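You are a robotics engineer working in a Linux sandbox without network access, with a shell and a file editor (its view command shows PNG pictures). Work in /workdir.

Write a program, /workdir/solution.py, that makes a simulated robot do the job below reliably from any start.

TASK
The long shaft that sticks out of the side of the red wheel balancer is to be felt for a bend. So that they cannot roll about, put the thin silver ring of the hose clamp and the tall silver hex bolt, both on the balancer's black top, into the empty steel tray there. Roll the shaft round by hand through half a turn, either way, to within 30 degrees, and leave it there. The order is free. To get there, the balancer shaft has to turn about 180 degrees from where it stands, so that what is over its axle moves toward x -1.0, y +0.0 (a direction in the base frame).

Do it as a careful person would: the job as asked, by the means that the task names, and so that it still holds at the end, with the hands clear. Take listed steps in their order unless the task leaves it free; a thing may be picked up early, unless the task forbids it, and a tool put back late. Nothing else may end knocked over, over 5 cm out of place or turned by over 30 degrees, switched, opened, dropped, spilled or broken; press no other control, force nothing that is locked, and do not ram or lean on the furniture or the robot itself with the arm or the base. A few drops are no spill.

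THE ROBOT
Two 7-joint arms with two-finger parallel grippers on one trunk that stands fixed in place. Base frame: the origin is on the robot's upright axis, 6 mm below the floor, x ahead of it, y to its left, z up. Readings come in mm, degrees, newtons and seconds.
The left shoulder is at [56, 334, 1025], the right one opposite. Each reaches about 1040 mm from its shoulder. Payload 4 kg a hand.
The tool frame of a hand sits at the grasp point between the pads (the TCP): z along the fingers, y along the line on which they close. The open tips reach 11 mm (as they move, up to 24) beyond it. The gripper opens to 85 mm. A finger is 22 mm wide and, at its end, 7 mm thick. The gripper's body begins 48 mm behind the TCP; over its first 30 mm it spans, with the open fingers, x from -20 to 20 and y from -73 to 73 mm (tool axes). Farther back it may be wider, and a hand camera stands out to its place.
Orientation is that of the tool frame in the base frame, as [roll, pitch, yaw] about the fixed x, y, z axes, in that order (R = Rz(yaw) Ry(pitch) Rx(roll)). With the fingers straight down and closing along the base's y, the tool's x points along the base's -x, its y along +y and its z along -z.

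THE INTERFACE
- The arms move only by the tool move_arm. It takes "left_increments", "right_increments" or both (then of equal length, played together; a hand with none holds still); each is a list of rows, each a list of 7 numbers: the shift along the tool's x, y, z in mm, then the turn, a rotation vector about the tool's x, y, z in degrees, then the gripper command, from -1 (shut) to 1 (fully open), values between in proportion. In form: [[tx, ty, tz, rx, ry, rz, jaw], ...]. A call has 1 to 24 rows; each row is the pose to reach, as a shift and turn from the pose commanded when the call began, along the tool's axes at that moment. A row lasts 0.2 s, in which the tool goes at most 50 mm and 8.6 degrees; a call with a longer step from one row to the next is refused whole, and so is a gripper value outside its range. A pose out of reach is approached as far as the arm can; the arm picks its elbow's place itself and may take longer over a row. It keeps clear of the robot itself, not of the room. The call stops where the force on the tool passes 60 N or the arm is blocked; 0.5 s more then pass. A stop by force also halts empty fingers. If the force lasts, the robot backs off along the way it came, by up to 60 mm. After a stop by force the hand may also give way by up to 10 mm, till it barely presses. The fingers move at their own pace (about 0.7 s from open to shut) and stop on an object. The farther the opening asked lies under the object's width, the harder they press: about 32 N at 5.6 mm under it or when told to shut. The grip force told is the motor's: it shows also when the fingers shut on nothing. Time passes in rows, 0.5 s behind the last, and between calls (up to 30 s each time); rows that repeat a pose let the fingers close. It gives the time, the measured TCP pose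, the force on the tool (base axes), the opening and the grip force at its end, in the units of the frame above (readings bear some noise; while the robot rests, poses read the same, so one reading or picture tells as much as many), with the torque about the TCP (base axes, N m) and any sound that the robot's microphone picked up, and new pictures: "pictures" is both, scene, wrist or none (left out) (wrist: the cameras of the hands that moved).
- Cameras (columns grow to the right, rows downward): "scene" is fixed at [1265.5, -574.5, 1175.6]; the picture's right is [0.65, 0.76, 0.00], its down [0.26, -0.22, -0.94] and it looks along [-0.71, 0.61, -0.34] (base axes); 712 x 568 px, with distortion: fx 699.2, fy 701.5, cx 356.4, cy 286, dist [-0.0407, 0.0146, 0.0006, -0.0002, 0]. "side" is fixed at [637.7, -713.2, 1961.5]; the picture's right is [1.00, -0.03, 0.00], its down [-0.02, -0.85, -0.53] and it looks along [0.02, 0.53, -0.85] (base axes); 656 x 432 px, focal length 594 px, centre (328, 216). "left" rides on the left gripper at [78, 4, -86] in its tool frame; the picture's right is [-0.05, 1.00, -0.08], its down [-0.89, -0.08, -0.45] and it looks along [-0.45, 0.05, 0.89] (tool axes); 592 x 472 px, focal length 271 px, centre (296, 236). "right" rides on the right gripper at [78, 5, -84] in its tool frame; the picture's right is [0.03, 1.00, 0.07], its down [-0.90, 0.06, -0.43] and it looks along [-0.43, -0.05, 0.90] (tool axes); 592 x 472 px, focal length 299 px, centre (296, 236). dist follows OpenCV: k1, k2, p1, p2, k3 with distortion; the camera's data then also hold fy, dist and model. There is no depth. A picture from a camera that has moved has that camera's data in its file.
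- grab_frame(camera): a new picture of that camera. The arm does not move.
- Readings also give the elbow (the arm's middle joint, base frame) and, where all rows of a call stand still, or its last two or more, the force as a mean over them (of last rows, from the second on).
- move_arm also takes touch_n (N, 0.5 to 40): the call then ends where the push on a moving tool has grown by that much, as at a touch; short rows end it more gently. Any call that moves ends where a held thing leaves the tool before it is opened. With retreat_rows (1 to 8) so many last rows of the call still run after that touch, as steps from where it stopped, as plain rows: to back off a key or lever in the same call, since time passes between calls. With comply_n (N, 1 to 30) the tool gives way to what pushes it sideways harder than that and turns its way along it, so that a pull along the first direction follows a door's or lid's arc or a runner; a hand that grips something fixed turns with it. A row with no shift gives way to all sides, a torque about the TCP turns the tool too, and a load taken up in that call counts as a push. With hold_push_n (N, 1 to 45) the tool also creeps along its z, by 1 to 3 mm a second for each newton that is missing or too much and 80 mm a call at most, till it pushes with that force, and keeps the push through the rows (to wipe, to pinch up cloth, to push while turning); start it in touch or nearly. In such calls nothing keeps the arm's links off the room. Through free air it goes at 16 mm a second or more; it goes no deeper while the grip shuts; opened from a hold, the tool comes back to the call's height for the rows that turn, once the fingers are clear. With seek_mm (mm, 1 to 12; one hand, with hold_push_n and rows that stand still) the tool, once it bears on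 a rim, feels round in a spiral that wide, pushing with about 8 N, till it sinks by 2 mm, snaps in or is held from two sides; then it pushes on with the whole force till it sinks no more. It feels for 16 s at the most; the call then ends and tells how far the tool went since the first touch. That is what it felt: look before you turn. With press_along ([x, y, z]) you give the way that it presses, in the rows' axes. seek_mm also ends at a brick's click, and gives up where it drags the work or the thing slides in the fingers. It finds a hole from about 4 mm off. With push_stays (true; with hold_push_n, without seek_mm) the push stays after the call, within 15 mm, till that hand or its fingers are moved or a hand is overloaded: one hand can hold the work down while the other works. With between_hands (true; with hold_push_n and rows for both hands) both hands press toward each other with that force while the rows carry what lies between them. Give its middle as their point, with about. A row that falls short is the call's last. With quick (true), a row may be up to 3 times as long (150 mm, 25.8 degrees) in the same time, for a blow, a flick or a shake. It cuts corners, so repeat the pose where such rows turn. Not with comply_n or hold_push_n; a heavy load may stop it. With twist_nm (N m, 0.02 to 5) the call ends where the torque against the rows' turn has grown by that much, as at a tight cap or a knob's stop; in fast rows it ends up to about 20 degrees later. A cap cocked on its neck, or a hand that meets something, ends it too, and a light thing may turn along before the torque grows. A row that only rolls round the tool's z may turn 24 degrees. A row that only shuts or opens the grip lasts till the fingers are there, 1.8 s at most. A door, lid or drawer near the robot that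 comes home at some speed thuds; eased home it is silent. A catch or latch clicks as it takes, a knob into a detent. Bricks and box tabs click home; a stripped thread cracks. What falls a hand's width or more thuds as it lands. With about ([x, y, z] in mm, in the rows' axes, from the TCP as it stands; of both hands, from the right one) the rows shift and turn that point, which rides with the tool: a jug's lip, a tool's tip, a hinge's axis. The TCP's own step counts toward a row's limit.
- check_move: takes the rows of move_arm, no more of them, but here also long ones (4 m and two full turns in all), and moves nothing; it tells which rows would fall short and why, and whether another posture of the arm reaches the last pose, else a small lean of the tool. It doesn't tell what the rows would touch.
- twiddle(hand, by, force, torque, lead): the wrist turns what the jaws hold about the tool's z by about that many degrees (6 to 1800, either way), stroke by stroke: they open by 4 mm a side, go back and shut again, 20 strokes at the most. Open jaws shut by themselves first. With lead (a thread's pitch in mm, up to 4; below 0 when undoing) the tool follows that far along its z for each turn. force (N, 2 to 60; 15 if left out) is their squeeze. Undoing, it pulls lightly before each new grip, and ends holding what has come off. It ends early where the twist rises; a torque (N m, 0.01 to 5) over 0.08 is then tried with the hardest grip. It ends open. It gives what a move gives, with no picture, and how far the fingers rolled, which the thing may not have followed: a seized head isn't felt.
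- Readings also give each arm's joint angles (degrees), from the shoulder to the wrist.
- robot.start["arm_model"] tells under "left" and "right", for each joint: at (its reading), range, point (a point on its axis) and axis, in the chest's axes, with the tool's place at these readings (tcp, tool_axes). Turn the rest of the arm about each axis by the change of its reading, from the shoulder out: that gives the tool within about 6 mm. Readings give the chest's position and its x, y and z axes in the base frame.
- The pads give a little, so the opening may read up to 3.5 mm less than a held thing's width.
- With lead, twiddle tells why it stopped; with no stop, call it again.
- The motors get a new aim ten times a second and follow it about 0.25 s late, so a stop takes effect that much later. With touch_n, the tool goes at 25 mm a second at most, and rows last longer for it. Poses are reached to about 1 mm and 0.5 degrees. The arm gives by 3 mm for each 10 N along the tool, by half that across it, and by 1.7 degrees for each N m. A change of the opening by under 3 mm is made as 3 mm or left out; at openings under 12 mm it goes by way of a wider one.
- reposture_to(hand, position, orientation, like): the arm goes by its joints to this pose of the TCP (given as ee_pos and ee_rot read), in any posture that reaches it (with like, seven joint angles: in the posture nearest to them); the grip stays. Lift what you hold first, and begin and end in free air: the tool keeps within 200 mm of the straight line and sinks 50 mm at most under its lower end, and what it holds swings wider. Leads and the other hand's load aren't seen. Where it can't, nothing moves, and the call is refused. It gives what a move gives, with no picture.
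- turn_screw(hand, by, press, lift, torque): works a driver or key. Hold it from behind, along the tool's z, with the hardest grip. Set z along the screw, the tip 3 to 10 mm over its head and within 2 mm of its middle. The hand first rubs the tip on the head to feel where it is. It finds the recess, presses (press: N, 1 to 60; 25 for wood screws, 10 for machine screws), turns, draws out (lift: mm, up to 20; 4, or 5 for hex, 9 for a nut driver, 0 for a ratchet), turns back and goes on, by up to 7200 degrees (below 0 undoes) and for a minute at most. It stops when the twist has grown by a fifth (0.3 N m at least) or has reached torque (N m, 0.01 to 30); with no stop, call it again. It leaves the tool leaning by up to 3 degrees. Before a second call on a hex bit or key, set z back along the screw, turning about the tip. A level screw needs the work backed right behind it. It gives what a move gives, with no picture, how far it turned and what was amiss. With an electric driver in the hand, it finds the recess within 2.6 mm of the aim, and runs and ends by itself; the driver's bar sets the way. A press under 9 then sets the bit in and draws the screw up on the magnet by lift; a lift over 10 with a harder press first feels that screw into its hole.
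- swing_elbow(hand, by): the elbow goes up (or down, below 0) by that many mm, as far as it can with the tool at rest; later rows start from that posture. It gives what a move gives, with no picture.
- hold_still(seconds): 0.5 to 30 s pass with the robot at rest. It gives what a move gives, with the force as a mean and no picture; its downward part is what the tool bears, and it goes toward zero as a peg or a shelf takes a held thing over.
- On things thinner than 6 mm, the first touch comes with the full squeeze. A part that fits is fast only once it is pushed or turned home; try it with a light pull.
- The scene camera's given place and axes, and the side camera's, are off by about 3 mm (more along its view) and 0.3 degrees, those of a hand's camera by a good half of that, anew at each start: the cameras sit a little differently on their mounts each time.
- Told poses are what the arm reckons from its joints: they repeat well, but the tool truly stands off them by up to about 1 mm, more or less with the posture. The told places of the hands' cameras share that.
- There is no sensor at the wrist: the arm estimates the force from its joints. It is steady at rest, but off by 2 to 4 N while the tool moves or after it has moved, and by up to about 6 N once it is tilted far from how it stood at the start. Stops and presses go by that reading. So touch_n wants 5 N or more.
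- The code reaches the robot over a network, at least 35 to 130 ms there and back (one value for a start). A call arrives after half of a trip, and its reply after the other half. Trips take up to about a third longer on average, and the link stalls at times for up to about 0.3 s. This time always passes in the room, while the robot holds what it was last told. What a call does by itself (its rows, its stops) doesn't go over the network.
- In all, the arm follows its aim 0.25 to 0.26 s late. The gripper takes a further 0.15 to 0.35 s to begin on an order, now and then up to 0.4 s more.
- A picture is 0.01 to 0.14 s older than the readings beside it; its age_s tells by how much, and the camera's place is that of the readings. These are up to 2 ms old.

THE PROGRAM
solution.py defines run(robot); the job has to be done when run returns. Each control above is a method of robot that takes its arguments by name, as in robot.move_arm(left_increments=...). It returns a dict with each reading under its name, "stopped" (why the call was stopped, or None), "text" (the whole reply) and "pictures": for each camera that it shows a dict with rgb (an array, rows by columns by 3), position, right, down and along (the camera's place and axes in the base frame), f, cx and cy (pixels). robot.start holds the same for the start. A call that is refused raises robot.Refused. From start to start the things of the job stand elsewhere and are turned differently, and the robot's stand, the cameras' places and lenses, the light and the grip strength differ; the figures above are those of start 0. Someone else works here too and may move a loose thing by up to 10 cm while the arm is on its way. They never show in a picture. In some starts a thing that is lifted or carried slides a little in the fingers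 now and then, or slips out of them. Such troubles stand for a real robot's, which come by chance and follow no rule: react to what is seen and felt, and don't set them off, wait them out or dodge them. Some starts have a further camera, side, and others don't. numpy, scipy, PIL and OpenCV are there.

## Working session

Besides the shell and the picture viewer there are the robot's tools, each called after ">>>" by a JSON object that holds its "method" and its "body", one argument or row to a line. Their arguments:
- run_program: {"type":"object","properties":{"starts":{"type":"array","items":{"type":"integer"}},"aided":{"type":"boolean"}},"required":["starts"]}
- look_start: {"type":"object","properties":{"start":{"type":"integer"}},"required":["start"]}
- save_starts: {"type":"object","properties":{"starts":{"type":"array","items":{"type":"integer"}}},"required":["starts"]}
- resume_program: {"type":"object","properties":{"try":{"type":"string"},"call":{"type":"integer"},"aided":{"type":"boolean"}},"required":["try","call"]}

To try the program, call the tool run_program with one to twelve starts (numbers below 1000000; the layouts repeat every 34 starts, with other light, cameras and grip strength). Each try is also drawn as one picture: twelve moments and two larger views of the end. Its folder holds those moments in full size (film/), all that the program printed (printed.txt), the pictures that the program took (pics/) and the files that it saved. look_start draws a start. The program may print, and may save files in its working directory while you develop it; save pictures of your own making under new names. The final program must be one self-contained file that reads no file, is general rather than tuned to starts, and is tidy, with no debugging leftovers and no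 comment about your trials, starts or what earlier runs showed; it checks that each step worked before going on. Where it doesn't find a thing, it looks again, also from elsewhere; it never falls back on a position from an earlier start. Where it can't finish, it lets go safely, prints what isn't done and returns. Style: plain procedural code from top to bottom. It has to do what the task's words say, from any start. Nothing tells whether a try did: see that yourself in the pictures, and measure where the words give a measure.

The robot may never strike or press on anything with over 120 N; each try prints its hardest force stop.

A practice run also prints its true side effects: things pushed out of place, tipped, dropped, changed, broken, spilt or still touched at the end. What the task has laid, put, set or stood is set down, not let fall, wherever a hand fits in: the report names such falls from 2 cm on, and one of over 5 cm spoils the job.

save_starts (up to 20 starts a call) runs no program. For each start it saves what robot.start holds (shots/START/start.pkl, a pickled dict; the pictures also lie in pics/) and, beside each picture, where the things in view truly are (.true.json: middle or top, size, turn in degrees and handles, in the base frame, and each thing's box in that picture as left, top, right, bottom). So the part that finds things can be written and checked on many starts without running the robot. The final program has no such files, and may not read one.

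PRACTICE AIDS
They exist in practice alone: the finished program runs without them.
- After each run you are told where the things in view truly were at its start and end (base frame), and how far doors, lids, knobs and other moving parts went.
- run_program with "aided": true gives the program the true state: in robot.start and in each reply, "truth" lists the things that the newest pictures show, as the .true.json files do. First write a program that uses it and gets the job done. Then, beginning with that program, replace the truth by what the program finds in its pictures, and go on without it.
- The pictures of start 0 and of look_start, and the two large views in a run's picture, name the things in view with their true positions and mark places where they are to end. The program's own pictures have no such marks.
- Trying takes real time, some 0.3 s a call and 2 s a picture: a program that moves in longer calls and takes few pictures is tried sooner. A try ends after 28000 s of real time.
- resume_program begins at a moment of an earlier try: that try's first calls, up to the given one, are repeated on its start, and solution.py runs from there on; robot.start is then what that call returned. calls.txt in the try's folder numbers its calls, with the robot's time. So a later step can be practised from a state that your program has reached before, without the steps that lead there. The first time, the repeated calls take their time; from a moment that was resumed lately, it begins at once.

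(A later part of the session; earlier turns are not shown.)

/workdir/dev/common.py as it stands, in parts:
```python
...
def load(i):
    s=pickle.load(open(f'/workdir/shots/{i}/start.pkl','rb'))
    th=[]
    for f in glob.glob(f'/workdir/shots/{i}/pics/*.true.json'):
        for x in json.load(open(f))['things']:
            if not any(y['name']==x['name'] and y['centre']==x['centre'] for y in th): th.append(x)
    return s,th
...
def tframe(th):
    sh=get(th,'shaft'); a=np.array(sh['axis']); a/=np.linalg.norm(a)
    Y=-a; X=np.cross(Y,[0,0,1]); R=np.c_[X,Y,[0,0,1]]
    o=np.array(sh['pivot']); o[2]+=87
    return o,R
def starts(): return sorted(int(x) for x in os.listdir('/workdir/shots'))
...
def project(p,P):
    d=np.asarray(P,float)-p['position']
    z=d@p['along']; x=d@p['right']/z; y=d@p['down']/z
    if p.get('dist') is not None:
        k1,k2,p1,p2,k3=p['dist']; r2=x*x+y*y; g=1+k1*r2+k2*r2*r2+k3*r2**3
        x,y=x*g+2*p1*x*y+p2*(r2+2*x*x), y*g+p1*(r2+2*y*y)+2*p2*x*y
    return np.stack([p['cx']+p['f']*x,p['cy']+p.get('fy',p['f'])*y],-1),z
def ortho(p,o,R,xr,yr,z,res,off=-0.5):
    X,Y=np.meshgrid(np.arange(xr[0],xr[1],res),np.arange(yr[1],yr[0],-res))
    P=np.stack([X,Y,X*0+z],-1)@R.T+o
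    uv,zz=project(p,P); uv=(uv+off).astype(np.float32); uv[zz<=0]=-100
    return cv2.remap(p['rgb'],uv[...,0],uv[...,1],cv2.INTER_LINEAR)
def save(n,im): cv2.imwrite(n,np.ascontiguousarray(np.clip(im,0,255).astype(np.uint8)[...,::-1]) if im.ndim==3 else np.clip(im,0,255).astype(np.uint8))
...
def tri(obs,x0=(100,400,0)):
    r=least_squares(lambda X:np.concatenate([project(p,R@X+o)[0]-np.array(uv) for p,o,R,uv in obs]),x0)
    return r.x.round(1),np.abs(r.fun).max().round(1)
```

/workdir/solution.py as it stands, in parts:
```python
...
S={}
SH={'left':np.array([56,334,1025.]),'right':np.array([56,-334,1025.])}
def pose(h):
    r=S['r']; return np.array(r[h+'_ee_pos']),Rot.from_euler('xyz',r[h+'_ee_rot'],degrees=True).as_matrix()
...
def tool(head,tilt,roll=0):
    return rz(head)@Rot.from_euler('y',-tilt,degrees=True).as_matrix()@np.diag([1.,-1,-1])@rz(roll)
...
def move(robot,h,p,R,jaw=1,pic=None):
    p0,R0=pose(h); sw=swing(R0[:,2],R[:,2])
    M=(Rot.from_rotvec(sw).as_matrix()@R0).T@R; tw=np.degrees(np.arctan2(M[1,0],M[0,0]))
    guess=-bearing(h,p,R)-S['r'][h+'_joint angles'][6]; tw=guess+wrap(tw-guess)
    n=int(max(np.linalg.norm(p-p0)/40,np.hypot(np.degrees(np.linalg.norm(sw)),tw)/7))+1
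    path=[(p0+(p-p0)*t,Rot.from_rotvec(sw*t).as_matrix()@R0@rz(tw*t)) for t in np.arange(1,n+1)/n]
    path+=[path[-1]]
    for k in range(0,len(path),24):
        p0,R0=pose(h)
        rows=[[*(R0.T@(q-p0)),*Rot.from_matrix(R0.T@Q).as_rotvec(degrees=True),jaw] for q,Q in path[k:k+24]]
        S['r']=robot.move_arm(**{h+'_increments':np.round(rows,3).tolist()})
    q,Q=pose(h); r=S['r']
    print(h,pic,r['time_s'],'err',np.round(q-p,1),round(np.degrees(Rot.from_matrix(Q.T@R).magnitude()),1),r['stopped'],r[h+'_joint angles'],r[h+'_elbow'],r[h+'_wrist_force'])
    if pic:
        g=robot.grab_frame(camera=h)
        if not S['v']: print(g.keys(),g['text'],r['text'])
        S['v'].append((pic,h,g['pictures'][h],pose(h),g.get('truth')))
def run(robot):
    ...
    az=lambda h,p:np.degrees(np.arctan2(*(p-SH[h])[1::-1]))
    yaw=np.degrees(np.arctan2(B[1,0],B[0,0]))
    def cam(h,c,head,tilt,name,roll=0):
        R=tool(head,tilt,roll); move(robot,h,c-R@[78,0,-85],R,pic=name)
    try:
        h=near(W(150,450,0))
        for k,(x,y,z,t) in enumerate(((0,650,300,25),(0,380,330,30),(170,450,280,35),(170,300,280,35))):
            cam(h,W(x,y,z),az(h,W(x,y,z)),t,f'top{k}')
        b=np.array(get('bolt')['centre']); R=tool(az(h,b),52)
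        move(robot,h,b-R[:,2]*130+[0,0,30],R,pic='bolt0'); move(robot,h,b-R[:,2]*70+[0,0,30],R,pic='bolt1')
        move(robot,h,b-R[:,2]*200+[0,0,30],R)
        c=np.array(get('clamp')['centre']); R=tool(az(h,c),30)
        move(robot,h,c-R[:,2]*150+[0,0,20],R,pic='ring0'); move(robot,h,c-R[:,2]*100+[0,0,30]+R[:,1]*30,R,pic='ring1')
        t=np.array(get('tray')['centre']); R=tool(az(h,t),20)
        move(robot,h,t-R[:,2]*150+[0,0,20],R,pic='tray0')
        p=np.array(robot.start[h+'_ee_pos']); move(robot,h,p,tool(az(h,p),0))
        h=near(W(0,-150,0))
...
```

```bash
cd /workdir; head -c 1500 runs/003_start0/printed.txt; ls runs/003_start0 runs/003_start0/pics | head -30
python3 - <<'E'
s=open('solution.py').read()
s=s.replace("""        p0,R0=pose(h)
        rows""","""        if k: p0,R0=path[k-1]
        rows""")
s=s.replace("r[h+'_wrist_force'])","r[h+'_wrist_force'],file=open('log.txt','a'))").replace("        if not S['v']: print(g.keys(),g['text'],r['text'])\n","")
s=s.replace("R=tool(az(h,b),52)","R=tool(az(h,b),52 if np.linalg.norm(b-SH[h])>750 else 35)")
open('solution.py','w').write(s)
E
```

```text
left top0 6.8 err [-0.4  0.1  0.2] 0.4 None [-23.1, 29.7, -27.5, 93.6, 23.7, 36.5, -18.5] [246.9, 416.2, 1391.9] [-4.1, -0.4, 0.9]
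dict_keys(['stopped', 'text', 'taken', 'truth', 'pictures']) taken time_s: 6.8
left_ee_pos: [646.4, 374.4, 957.2]
left_ee_rot: [179.7, -24.8, 3.9]
left_wrist_force: [-4.1, -0.4, 0.9]
left_torque: [0.33, -0.47, -0.19]
left_gripper_width: 85.2
left_grip_force: 0.1
left_joint angles: [-23.1, 29.7, -27.5, 93.6, 23.7, 36.5, -18.5]
left_elbow: [246.9, 416.2, 1391.9]
right_ee_pos: [479.3, -258.0, 1020.4]
right_ee_rot: [179.9, 0.2, 179.9]
right_wrist_force: [0.8, 0.5, -1.6]
right_torque: [-0.09, 0.14, 0.02]
right_gripper_width: 85.2
right_grip_force: 0.1
right_joint angles: [-33.1, 33.1, -70.1, 89.1, 31.5, 79.9, 140.2]
right_elbow: [243.1, -460.9, 1381.1]
left joints allow a turn about the tool's z of: [230.0, -220.0]
chest position: [-0.0, 0.0, 1025.0]
chest axes: [[1.0, 0.0, 0.0], [0.0, 1.0, 0.0], [0.0, 0.0, 1.0]]
left top1 9.1 err [ 0.3 -0.3 -0.8] 0.3 None [-0.1, 31.2, -31.2, 89.6, 30.4, 35.5, -23.6] [274.9, 336.9, 1386.9] [-3.4, 2.4, -0.2]
left top2 11.1 err [ 0.1  0.2 -0.1] 0.1 None [-0.3, 51.6, -26.2, 62.2, 33.7, 36.8, -20.1] [387.9, 337.8, 1288.1] [-2.9, -1.1, 0.7]
left top3 13.0 err [-0.3 -0.3 -0.1] 0.1 None [11.0, 57.9, -29.7, 49.5, 35.3, 43.7, -17.0] [409.0, 267.9, 1251.1] [-2.7, 1.2, 0.6]
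left bolt0 14.9 err [-0.4  0.   1. ] 0.3 None [23.4, 48.7, 4.4, 82.1, 43.9, -4.2, -45.8] [353.0, 209.1, 1302.2] [-5.1, -0.8, 0.8]
left bolt1 16.2 err [ 0.5  0runs/003_start0:
calls.txt
film
film.png
pics
printed.txt
solution.py
views.pkl

runs/003_start0/pics:
000_left.json
000_left.png
000_right.json
000_right.png
000_scene.json
000_scene.png
000_side.json
000_side.png
004_left.json
004_left.png
006_left.json
006_left.png
009_left.json
009_left.png
011_left.json
011_left.png
013_left.json
013_left.png
016_left.json
016_left.png
```

>>> {"method": "run_program", "body": {
  "starts": [0,2,7,8,25,33],
  "aided": true
}}

```text
start 0: the program ran to its end; ended at 35 s after 30 calls; force stops 0; side effects: none; picture: runs/004_start0/film.png
truly, at the start (base frame, mm): hose clamp middle [871.0, 145.0, 774.0], turned 178.0 degrees; parts tray middle [647.0, 134.0, 785.0], turned 100.0 degrees; M12 x 50 hex bolt middle [901.0, 4.0, 796.0], turned 136.0 degrees; balancer shaft middle [662.0, -283.0, 681.0], turned to -0.0 degrees (shut 0.0, open 360.0)
truly, at the end (base frame, mm): hose clamp middle [871.0, 145.0, 774.0], turned 178.0 degrees; parts tray middle [647.0, 134.0, 785.0], turned 100.0 degrees; M12 x 50 hex bolt middle [901.0, 4.0, 796.0], turned 136.0 degrees; balancer shaft middle [662.0, -283.0, 681.0], turned to -0.0 degrees (shut 0.0, open 360.0); pin punch middle [814.0, -29.0, 773.0], turned 11.0 degrees
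truly, parts that move: balancer shaft turns from 0 (shut) to 360 (open) degrees: -0 at the start, -0 to -0 on the way, -0 at the end; balancer mode switch turns from 0 (shut) to 90 (open) degrees: 0 at the start, 0 to 0 on the way, 0 at the end; balancer calibrate button slides from 0 (shut) to 4 (open) mm: -0 at the start, -0 to -0 on the way, -0 at the end; balancer spin button slides from 0 (shut) to 4 (open) mm: -0 at the start, -0 to -0 on the way, -0 at the end

start 2: the program ran to its end; ended at 20 s after 31 calls; force stops 0; side effects: none; picture: runs/004_start2/film.png
truly, at the start (base frame, mm): hose clamp middle [605.0, -413.0, 770.0], turned -177.0 degrees; parts tray middle [453.0, -535.0, 782.0], turned 38.0 degrees; M12 x 50 hex bolt middle [784.0, -616.0, 793.0], turned 172.0 degrees; balancer shaft middle [208.0, -834.0, 677.0], turned to -0.0 degrees (shut 0.0, open 360.0); wheel weight middle [623.0, -238.0, 770.0], turned -38.0 degrees; wheel weight middle [588.0, -292.0, 770.0], turned -37.0 degrees; wheel weight middle [554.0, -319.0, 770.0], turned -51.0 degrees; wheel weight middle [496.0, -343.0, 771.0], turned -31.0 degrees; pin punch middle [503.0, -698.0, 770.0], turned 13.0 degrees
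truly, at the end (base frame, mm): hose clamp middle [605.0, -413.0, 770.0], turned -177.0 degrees; parts tray middle [453.0, -535.0, 782.0], turned 38.0 degrees; M12 x 50 hex bolt middle [784.0, -616.0, 793.0], turned 172.0 degrees; balancer shaft middle [208.0, -834.0, 677.0], turned to -0.0 degrees (shut 0.0, open 360.0); wheel weight middle [496.0, -343.0, 771.0], turned -31.0 degrees; wheel weight middle [623.0, -238.0, 770.0], turned -38.0 degrees; wheel weight middle [554.0, -319.0, 770.0], turned -51.0 degrees; wheel weight middle [588.0, -292.0, 770.0], turned -37.0 degrees; pin punch middle [503.0, -698.0, 770.0], turned 13.0 degrees; balancer spin button middle [837.0, -636.0, 1021.0], slid to -0.0 (shut 0.0, open 4.0); balancer calibrate button middle [887.0, -574.0, 1021.0], slid to -0.0 (shut 0.0, open 4.0)
truly, parts that move: balancer shaft turns from 0 (shut) to 360 (open) degrees: -0 at the start, -0 to -0 on the way, -0 at the end; balancer spin button slides from 0 (shut) to 4 (open) mm: -0 at the start, -0 to -0 on the way, -0 at the end; balancer calibrate button slides from 0 (shut) to 4 (open) mm: -0 at the start, -0 to -0 on the way, -0 at the end

start 7: the program ran to its end; ended at 31 s after 29 calls; force stops 0; side effects: none; picture: runs/004_start7/film.png
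truly, at the start (base frame, mm): hose clamp middle [690.0, 655.0, 763.0], turned -179.0 degrees; parts tray middle [649.0, 329.0, 776.0], turned 98.0 degrees; M12 x 50 hex bolt middle [841.0, 390.0, 786.0], turned -142.0 degrees; balancer shaft middle [679.0, -92.0, 670.0], turned to -0.0 degrees (shut 0.0, open 360.0); wheel weight middle [572.0, 488.0, 764.0], turned 7.0 degrees; wheel weight middle [577.0, 538.0, 764.0], turned -8.0 degrees; wheel weight middle [561.0, 588.0, 764.0], turned 4.0 degrees; wheel weight middle [568.0, 633.0, 764.0], turned 3.0 degrees
truly, at the end (base frame, mm): hose clamp middle [690.0, 655.0, 763.0], turned -179.0 degrees; parts tray middle [649.0, 329.0, 776.0], turned 98.0 degrees; M12 x 50 hex bolt middle [841.0, 390.0, 786.0], turned -142.0 degrees; balancer shaft middle [679.0, -92.0, 670.0], turned to -0.0 degrees (shut 0.0, open 360.0); wheel weight middle [572.0, 488.0, 764.0], turned 7.0 degrees; wheel weight middle [577.0, 538.0, 764.0], turned -8.0 degrees; wheel weight middle [561.0, 588.0, 764.0], turned 4.0 degrees; wheel weight middle [568.0, 633.0, 764.0], turned 3.0 degrees
truly, parts that move: balancer shaft turns from 0 (shut) to 360 (open) degrees: -0 at the start, -0 to -0 on the way, -0 at the end; balancer calibrate button slides from 0 (shut) to 4 (open) mm: -0 at the start, -0 to -0 on the way, -0 at the end; balancer mode switch turns from 0 (shut) to 90 (open) degrees: -0 at the start, -0 to -0 on the way, -0 at the end; balancer spin button slides from 0 (shut) to 4 (open) mm: -0 at the start, -0 to -0 on the way, -0 at the end; balancer power switch turns from 0 (shut) to 90 (open) degrees: 0 at the start, 0 to 0 on the way, 0 at the end

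start 8: the program ran to its end; ended at 33 s after 30 calls; force stops 0; side effects: none; picture: runs/004_start8/film.png
truly, at the start (base frame, mm): hose clamp middle [737.0, 390.0, 765.0], turned -62.0 degrees; parts tray middle [660.0, 69.0, 776.0], turned 74.0 degrees; M12 x 50 hex bolt middle [902.0, 97.0, 788.0], turned -48.0 degrees; balancer shaft middle [703.0, -329.0, 672.0], turned to -0.0 degrees (shut 0.0, open 360.0); wheel weight middle [627.0, 232.0, 766.0], turned 1.0 degrees; wheel weight middle [646.0, 277.0, 765.0], turned -13.0 degrees; wheel weight middle [658.0, 335.0, 766.0], turned 10.0 degrees; wheel weight middle [643.0, 387.0, 766.0], turned 0.0 degrees
truly, at the end (base frame, mm): hose clamp middle [737.0, 390.0, 765.0], turned -62.0 degrees; parts tray middle [660.0, 69.0, 776.0], turned 74.0 degrees; M12 x 50 hex bolt middle [902.0, 97.0, 788.0], turned -48.0 degrees; balancer shaft middle [703.0, -329.0, 672.0], turned to -0.0 degrees (shut 0.0, open 360.0); wheel weight middle [627.0, 232.0, 766.0], turned 1.0 degrees; wheel weight middle [646.0, 277.0, 765.0], turned -13.0 degrees; wheel weight middle [658.0, 335.0, 766.0], turned 10.0 degrees; wheel weight middle [643.0, 387.0, 766.0], turned 0.0 degrees
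truly, parts that move: balancer shaft turns from 0 (shut) to 360 (open) degrees: -0 at the start, -0 to -0 on the way, -0 at the end; balancer calibrate button slides from 0 (shut) to 4 (open) mm: -0 at the start, -0 to -0 on the way, -0 at the end; balancer mode switch turns from 0 (shut) to 90 (open) degrees: 0 at the start, 0 to 0 on the way, 0 at the end; balancer spin button slides from 0 (shut) to 4 (open) mm: -0 at the start, -0 to -0 on the way, -0 at the end; balancer power switch turns from 0 (shut) to 90 (open) degrees: 0 at the start, 0 to 0 on the way, 0 at the end

start 25: the program ran to its end; ended at 35 s after 30 calls; force stops 0; side effects: none; picture: runs/004_start25/film.png
truly, at the start (base frame, mm): hose clamp middle [574.0, 218.0, 775.0], turned 47.0 degrees; parts tray middle [711.0, 161.0, 787.0], turned 101.0 degrees; M12 x 50 hex bolt middle [932.0, 33.0, 798.0], turned 86.0 degrees; balancer shaft middle [665.0, -237.0, 683.0], turned to -0.0 degrees (shut 0.0, open 360.0); wheel weight middle [633.0, 332.0, 776.0], turned -1.0 degrees
truly, at the end (base frame, mm): hose clamp middle [574.0, 218.0, 775.0], turned 47.0 degrees; parts tray middle [711.0, 161.0, 787.0], turned 101.0 degrees; M12 x 50 hex bolt middle [932.0, 33.0, 798.0], turned 86.0 degrees; balancer shaft middle [665.0, -237.0, 683.0], turned to -0.0 degrees (shut 0.0, open 360.0); wheel weight middle [633.0, 332.0, 776.0], turned -1.0 degrees
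truly, parts that move: balancer shaft turns from 0 (shut) to 360 (open) degrees: -0 at the start, -0 to -0 on the way, -0 at the end; balancer spin button slides from 0 (shut) to 4 (open) mm: -0 at the start, -0 to -0 on the way, -0 at the end

start 33: the program ran to its end; ended at 34 s after 28 calls; force stops 0; side effects: none; picture: runs/004_start33/film.png
truly, at the start (base frame, mm): hose clamp middle [423.0, 785.0, 767.0], turned -7.0 degrees; parts tray middle [311.0, 541.0, 779.0], turned 151.0 degrees; M12 x 50 hex bolt middle [393.0, 879.0, 790.0], turned 38.0 degrees; balancer shaft middle [613.0, 320.0, 674.0], turned to -0.0 degrees (shut 0.0, open 360.0); pin punch middle [448.0, 656.0, 766.0], turned 137.0 degrees; wheel weight middle [647.0, 762.0, 768.0], turned 65.0 degrees; wheel weight middle [590.0, 803.0, 768.0], turned 34.0 degrees; wheel weight middle [152.0, 649.0, 767.0], turned 52.0 degrees
truly, at the end (base frame, mm): hose clamp middle [423.0, 785.0, 767.0], turned -7.0 degrees; parts tray middle [311.0, 541.0, 779.0], turned 151.0 degrees; M12 x 50 hex bolt middle [393.0, 879.0, 790.0], turned 38.0 degrees; balancer shaft middle [613.0, 320.0, 674.0], turned to -0.0 degrees (shut 0.0, open 360.0)
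truly, parts that move: balancer shaft turns from 0 (shut) to 360 (open) degrees: -0 at the start, -0 to -0 on the way, -0 at the end; balancer calibrate button slides from 0 (shut) to 4 (open) mm: -0 at the start, -0 to -0 on the way, -0 at the end; balancer mode switch turns from 0 (shut) to 90 (open) degrees: 0 at the start, 0 to 0 on the way, 0 at the end; balancer spin button slides from 0 (shut) to 4 (open) mm: -0 at the start, -0 to -0 on the way, -0 at the end
```

```bash
cd /workdir; cut -c1-200 runs/004_start2/log.txt | head -5; cat runs/004_start2/calls.txt | cut -c1-300 | head -4; grep -h "shaft\|hoist" runs/004_start{0,7,33}/log.txt | cut -c1-170; cd dev; cat >> common.py <<'E'
def views(d): return pickle.load(open(f'/workdir/runs/{d}/views.pkl','rb'))
def montage(ims,n,f='/tmp/a.png'):
    h=max(i.shape[0] for i in ims); w=max(i.shape[1] for i in ims)
    M=np.zeros((h*((len(ims)+n-1)//n),w*n,3),np.uint8)
    for k,i in enumerate(ims):
        if i.ndim==2: i=np.dstack([i]*3)
        M[k//n*h:k//n*h+i.shape[0],k%n*w:k%n*w+i.shape[1]]=np.clip(i,0,255)
    save(f,M)
E
python3 -c "
from common import *
print(load(2)[0]['right_joint angles'],load(2)[0]['left_joint angles'])
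s,v=views('004_start0'); montage([x[2]['rgb'] for x in v if x[0] in ('top1','top2','bolt1','ring1','tray0','shaft0','shaft1','hoist0','hoist1')],3)"
```

```text
right top0 4.7 err [-117.4 -130.7   76.2] 99.4 None [27.4, 64.4, 125.5, 100.7, -67.0, 115.5, -175.3] [406.0, -168.0, 1201.9] [0.4, -0.1, 1.1]
right top1 5.7 err [40.  67.4 48.8] 126.1 None [27.4, 64.4, 125.4, 100.7, -67.0, 115.5, -175.3] [406.0, -168.0, 1201.9] [0.4, -0.1, 1.2]
right top2 6.6 err [-144.8  124.8  100.6] 123.6 None [27.4, 64.4, 125.4, 100.7, -67.0, 115.5, -175.3] [406.0, -168.0, 1201.9] [0.4, -0.1, 1.1]
right top3 7.6 err [-52.4 238.3 100.6] 136.6 None [27.4, 64.4, 125.4, 100.7, -67.0, 115.5, -175.3] [406.0, -168.0, 1201.9] [0.4, 0.0, 1.2]
right bolt0 8.5 err [-218.2  127.1  127.2] 123.6 None [27.4, 64.4, 125.4, 100.7, -67.0, 115.5, -175.3] [406.0, -168.0, 1201.9] [0.4, -0.1, 1.2]
1 3.9 s move_arm
2 4.7 s move_arm
3 4.8 s grab_frame
4 5.7 s move_arm
right shaft0 31.5 err [-41.   44.1  50.8] 107.7 None [-30.9, 77.0, -125.3, 104.8, 82.0, 117.4, 175.3] [403.0, -552.8, 1124.9] [-0.4, -0.1, -1.2]
right shaft1 32.4 err [-99.6 105.8 176.3] 106.7 None [-30.9, 77.0, -125.4, 104.7, 82.0, 117.4, 175.3] [403.0, -552.8, 1124.9] [-0.3, -0.3, -1.2]
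right hoist0 33.4 err [-76.7  92.5 -36.1] 81.6 None [-30.7, 76.6, -124.9, 105.2, 82.2, 117.6, 175.4] [403.2, -551.0, 1128.1] [0.7, -0.1, -3.1]
right hoist1 34.5 err [ 69.6  85.2 -35.8] 78.2 None [-30.3, 74.5, -122.5, 106.1, 81.7, 117.5, 175.6] [400.9, -547.0, 1143.1] [-1.0, 0.7, -1.3]
right shaft0 28.6 err [-96.2  92.7  80.7] 90.6 None [2.3, 71.5, -117.4, 94.5, 87.0, 117.5, 175.2] [457.9, -328.8, 1164.1] [-0.7, -0.6, 0.7]
right shaft1 29.4 err [-159.3  148.5  205.3] 89.6 None [2.0, 71.6, -117.4, 94.9, 86.8, 117.4, 175.1] [457.9, -330.9, 1162.9] [-1.5, -1.1, 0.2]
right hoist0 30.2 err [-134.1  136.    -7.6] 74.6 None [2.3, 71.3, -116.8, 94.8, 86.9, 117.8, 175.3] [457.0, -329.1, 1165.0] [-1.1, 0.5, 0.1]
right hoist1 31.1 err [ 13.3 135.7  -8.7] 71.4 None [2.7, 69.2, -113.6, 94.8, 85.5, 117.7, 175.3] [451.0, -326.0, 1180.1] [-0.3, 1.2, -0.2]
left shaft0 26.6 err [-10.3  26.4   9.2] 4.1 None [31.9, 29.4, 3.6, 98.3, 38.4, 51.8, -99.0] [238.0, 225.0, 1391.0] [-1.4, -3.9, 1.3]
left shaft1 28.5 err [-0.2 -0.   1. ] 0.1 None [23.2, 50.4, -0.2, 81.5, 34.5, 45.3, -96.1] [360.0, 207.2, 1293.1] [-2.4, -0.6, -0.8]
left hoist0 32.4 err [-0.3  0.3  0.4] 0.3 None [51.4, 47.5, 70.7, 135.2, 34.5, -79.4, -50.5] [264.0, 90.0, 1304.0] [-0.9, -2.9, -0.1]
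left hoist1 33.9 err [18.5 20.5 -0.1] 0.3 None [76.6, 45.9, 73.6, 144.6, 20.3, -69.3, -49.0] [141.0, 34.0, 1312.9] [3.7, -1.4, 1.4]
[-15.4, 10.8, 25.5, 86.6, -4.7, 83.6, -139.0] [41.5, 51.9, -3.5, 30.7, 2.7, 97.5, 136.8]
```

View /tmp/a.png

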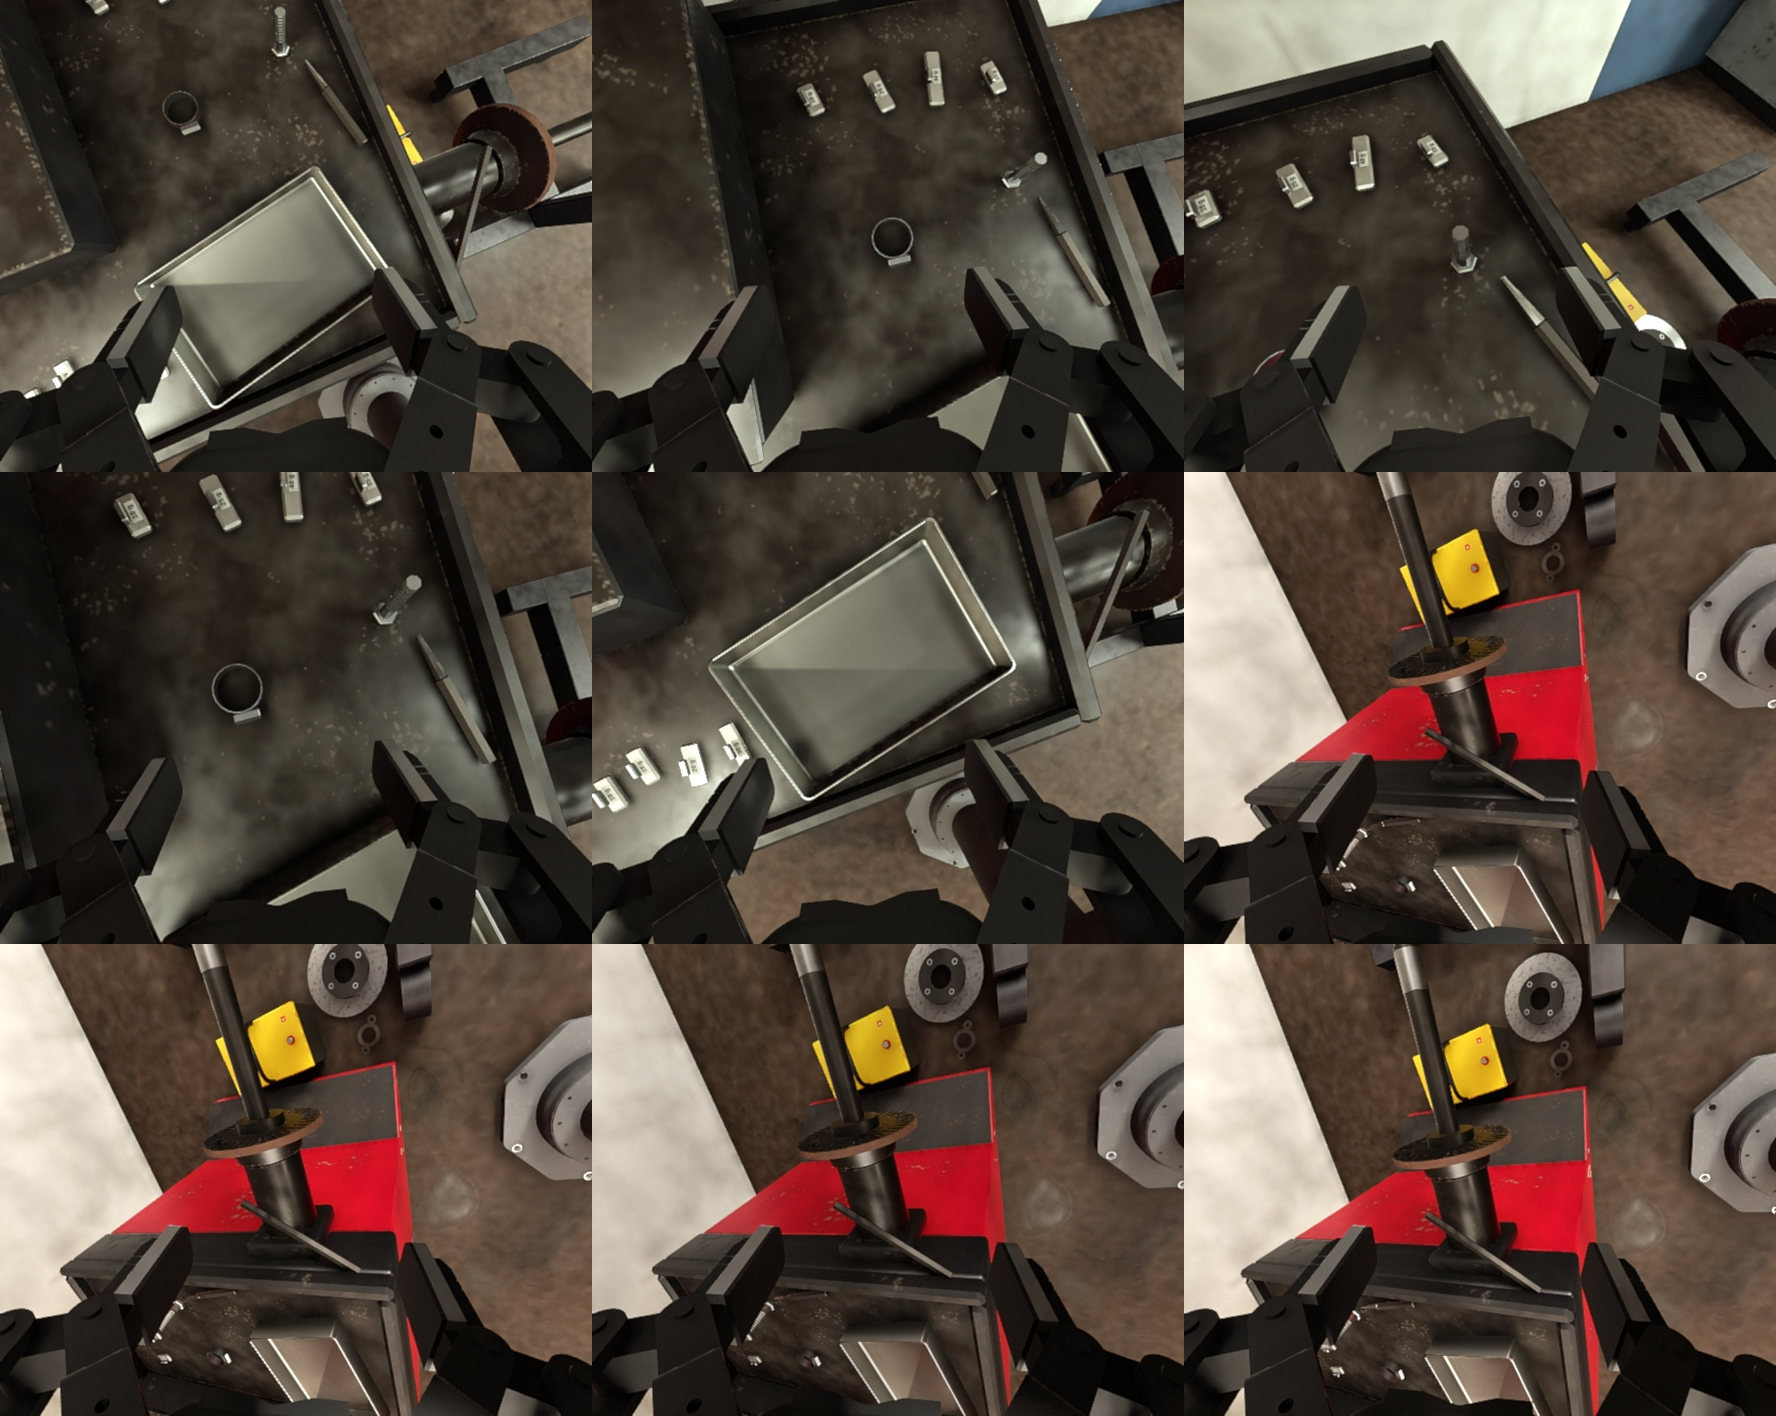

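```bash
cd /workdir/dev; python3 -c "
from common import *
s,v=views('004_start33'); a=[x[2]['rgb'] for x in v if x[0] in ('shaft0','shaft1','hoist0','hoist1')]
montage(a+[load(i)[0]['pictures']['right']['rgb'] for i in (0,11)],3)"
```

```text
(no output)
```

View /tmp/a.png

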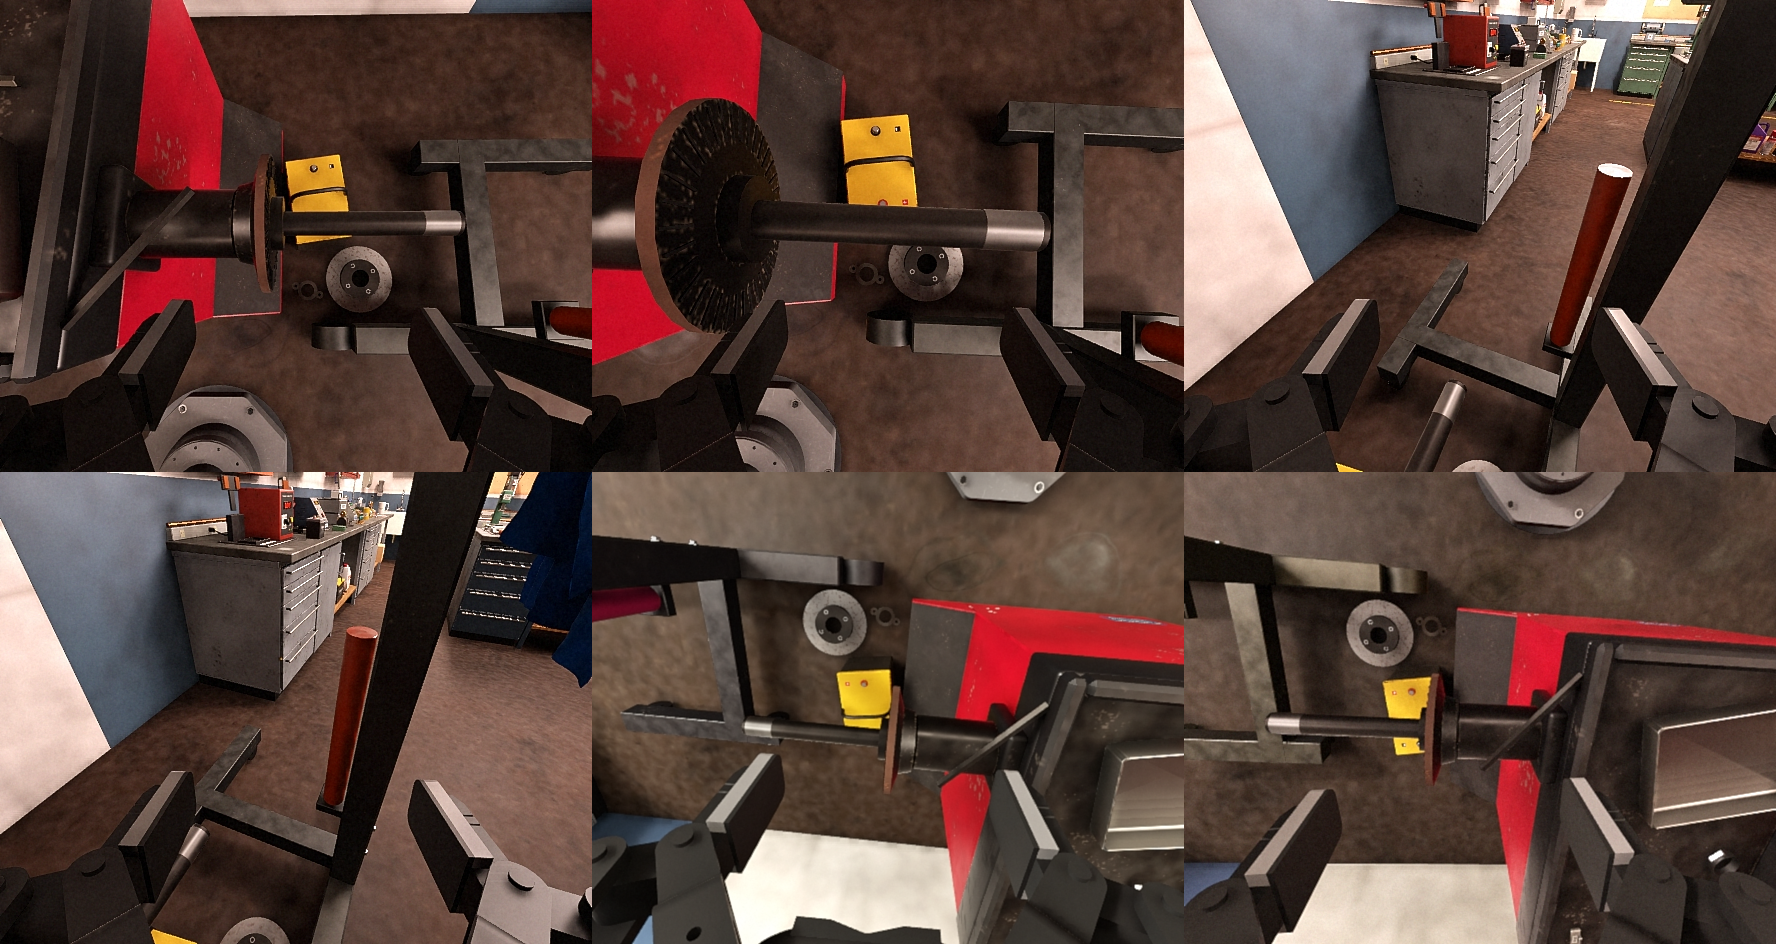

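```bash
cd /workdir/dev; python3 -c "
from common import *
s,v=views('004_start33'); v={x[0]:x[2] for x in v}; o,R=tframe(load(33)[1])
off={'shaft0':(0,0),'shaft1':(592,0),'hoist0':(1184,0),'hoist1':(0,472)}
def T(n,x0,**k): print(n,*tri([(v[i],o,R,np.array(uv)-off[i]) for i,uv in k.items()],x0))
T('ram top',(0,-600,0),hoist0=(1615,171),hoist1=(362,633))
T('mast foot',(0,-600,-500),hoist0=(1555,425),hoist1=(333,878))
T('band top',(0,-200,-80),shaft0=(425,210),shaft1=(987,209))
T('band bot',(0,-200,-80),shaft0=(425,235),shaft1=(985,249))
T('tip',(0,-200,-80),shaft0=(465,223),shaft1=(1050,232))
T('red far low',(0,200,-500),shaft0=(223,98),shaft1=(762,33))
T('plinth far',(0,200,-500),shaft0=(281,131),shaft1=(842,77))
T('plinth near',(0,200,-500),shaft0=(280,313),shaft1=(835,298))
def hit(p,uv,ax,val):
    d=(p['along']+p['right']*(uv[0]-p['cx'])/p['f']+p['down']*(uv[1]-p['cy'])/p['f'])@R; c=(p['position']-o)@R
    return (c+d*(val-c[ax])/d[ax]).round()
for X in (-200,-250,-300): print(hit(v['hoist0'],(1722-1184,3),0,X),hit(v['hoist1'],(407,3),0,X))
print(hit(v['shaft0'],(215,317),0,-156))
"
```

```text
ram top [-154.2 -590.9  134.4] 0.1
mast foot [-205.6 -481.9 -623.4] 2.4
band top [  14.2 -192.4  -74. ] 0.2
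band bot [ -16.4 -195.   -85.1] 0.1
tip [  -0.5 -248.8  -87. ] 0.0
red far low [ 499.   202.8 -527.1] 1.0
plinth far [ 467.    27.9 -649.8] 2.0
plinth near [-167.6   37.8 -774.7] 0.2
[-200. -533.  368.] [-200. -298.  357.]
[-250. -767.  378.] [-250.  383.  327.]
[ -300. -1000.   388.] [-300. 1065.  297.]
[-156.  193. -511.]
```

```bash
cd /workdir
cd dev; python3 -c "
from common import *
from scipy.spatial.transform import Rotation as Rot
C=[]
for i in starts():
    s,th=load(i)
    for h in ('left','right'):
      for c in ('scene',):
        p=s['pictures'][c]; t=np.array(s[h+'_ee_pos']); R=Rot.from_euler('xyz',s[h+'_ee_rot'],degrees=True).as_matrix()
        d=(p['position']-(t-80*R[:,2]))@R; n=np.linalg.norm(d); uv,z=project(p,t-170*R[:,2])
        if 60<uv[0]<650 and uv[1]>0: C.append((abs(d[0])/n,abs(d[1])/n,n,p,t,R,i,h))
ims=[]
for ax in (1,1,0):
    C.sort(key=lambda c:-c[ax]+c[2]/2e4); c=C.pop(0); print(c[:3],c[6:])
    R=c[5]; M=np.c_[R[:,1-ax],-R[:,2],R[:,ax]]
    im=ortho(c[3],c[4],M,(-130,130),(-40,220),0,0.45); im=(255*(im/255)**.6).astype(np.uint8)
    for x in range(-120,130,20):
        for y in range(-20,220,20): cv2.circle(im,(int((x+130)/.45),int((220-y)/.45)),3 if x%100==0 and y%100==0 else 1,(0,255,0),-1)
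    ims.append(im)
montage(ims,3)
"
```

```text
(np.float64(0.164694930351952), np.float64(0.9848937008516041), np.float64(1221.0454782685204)) (22, 'left')
(np.float64(0.29203955416860167), np.float64(0.95559998078786), np.float64(1151.2139201729624)) (21, 'left')
(np.float64(0.989532512773785), np.float64(0.14423837052947797), np.float64(1186.9241129912223)) (47, 'right')
```

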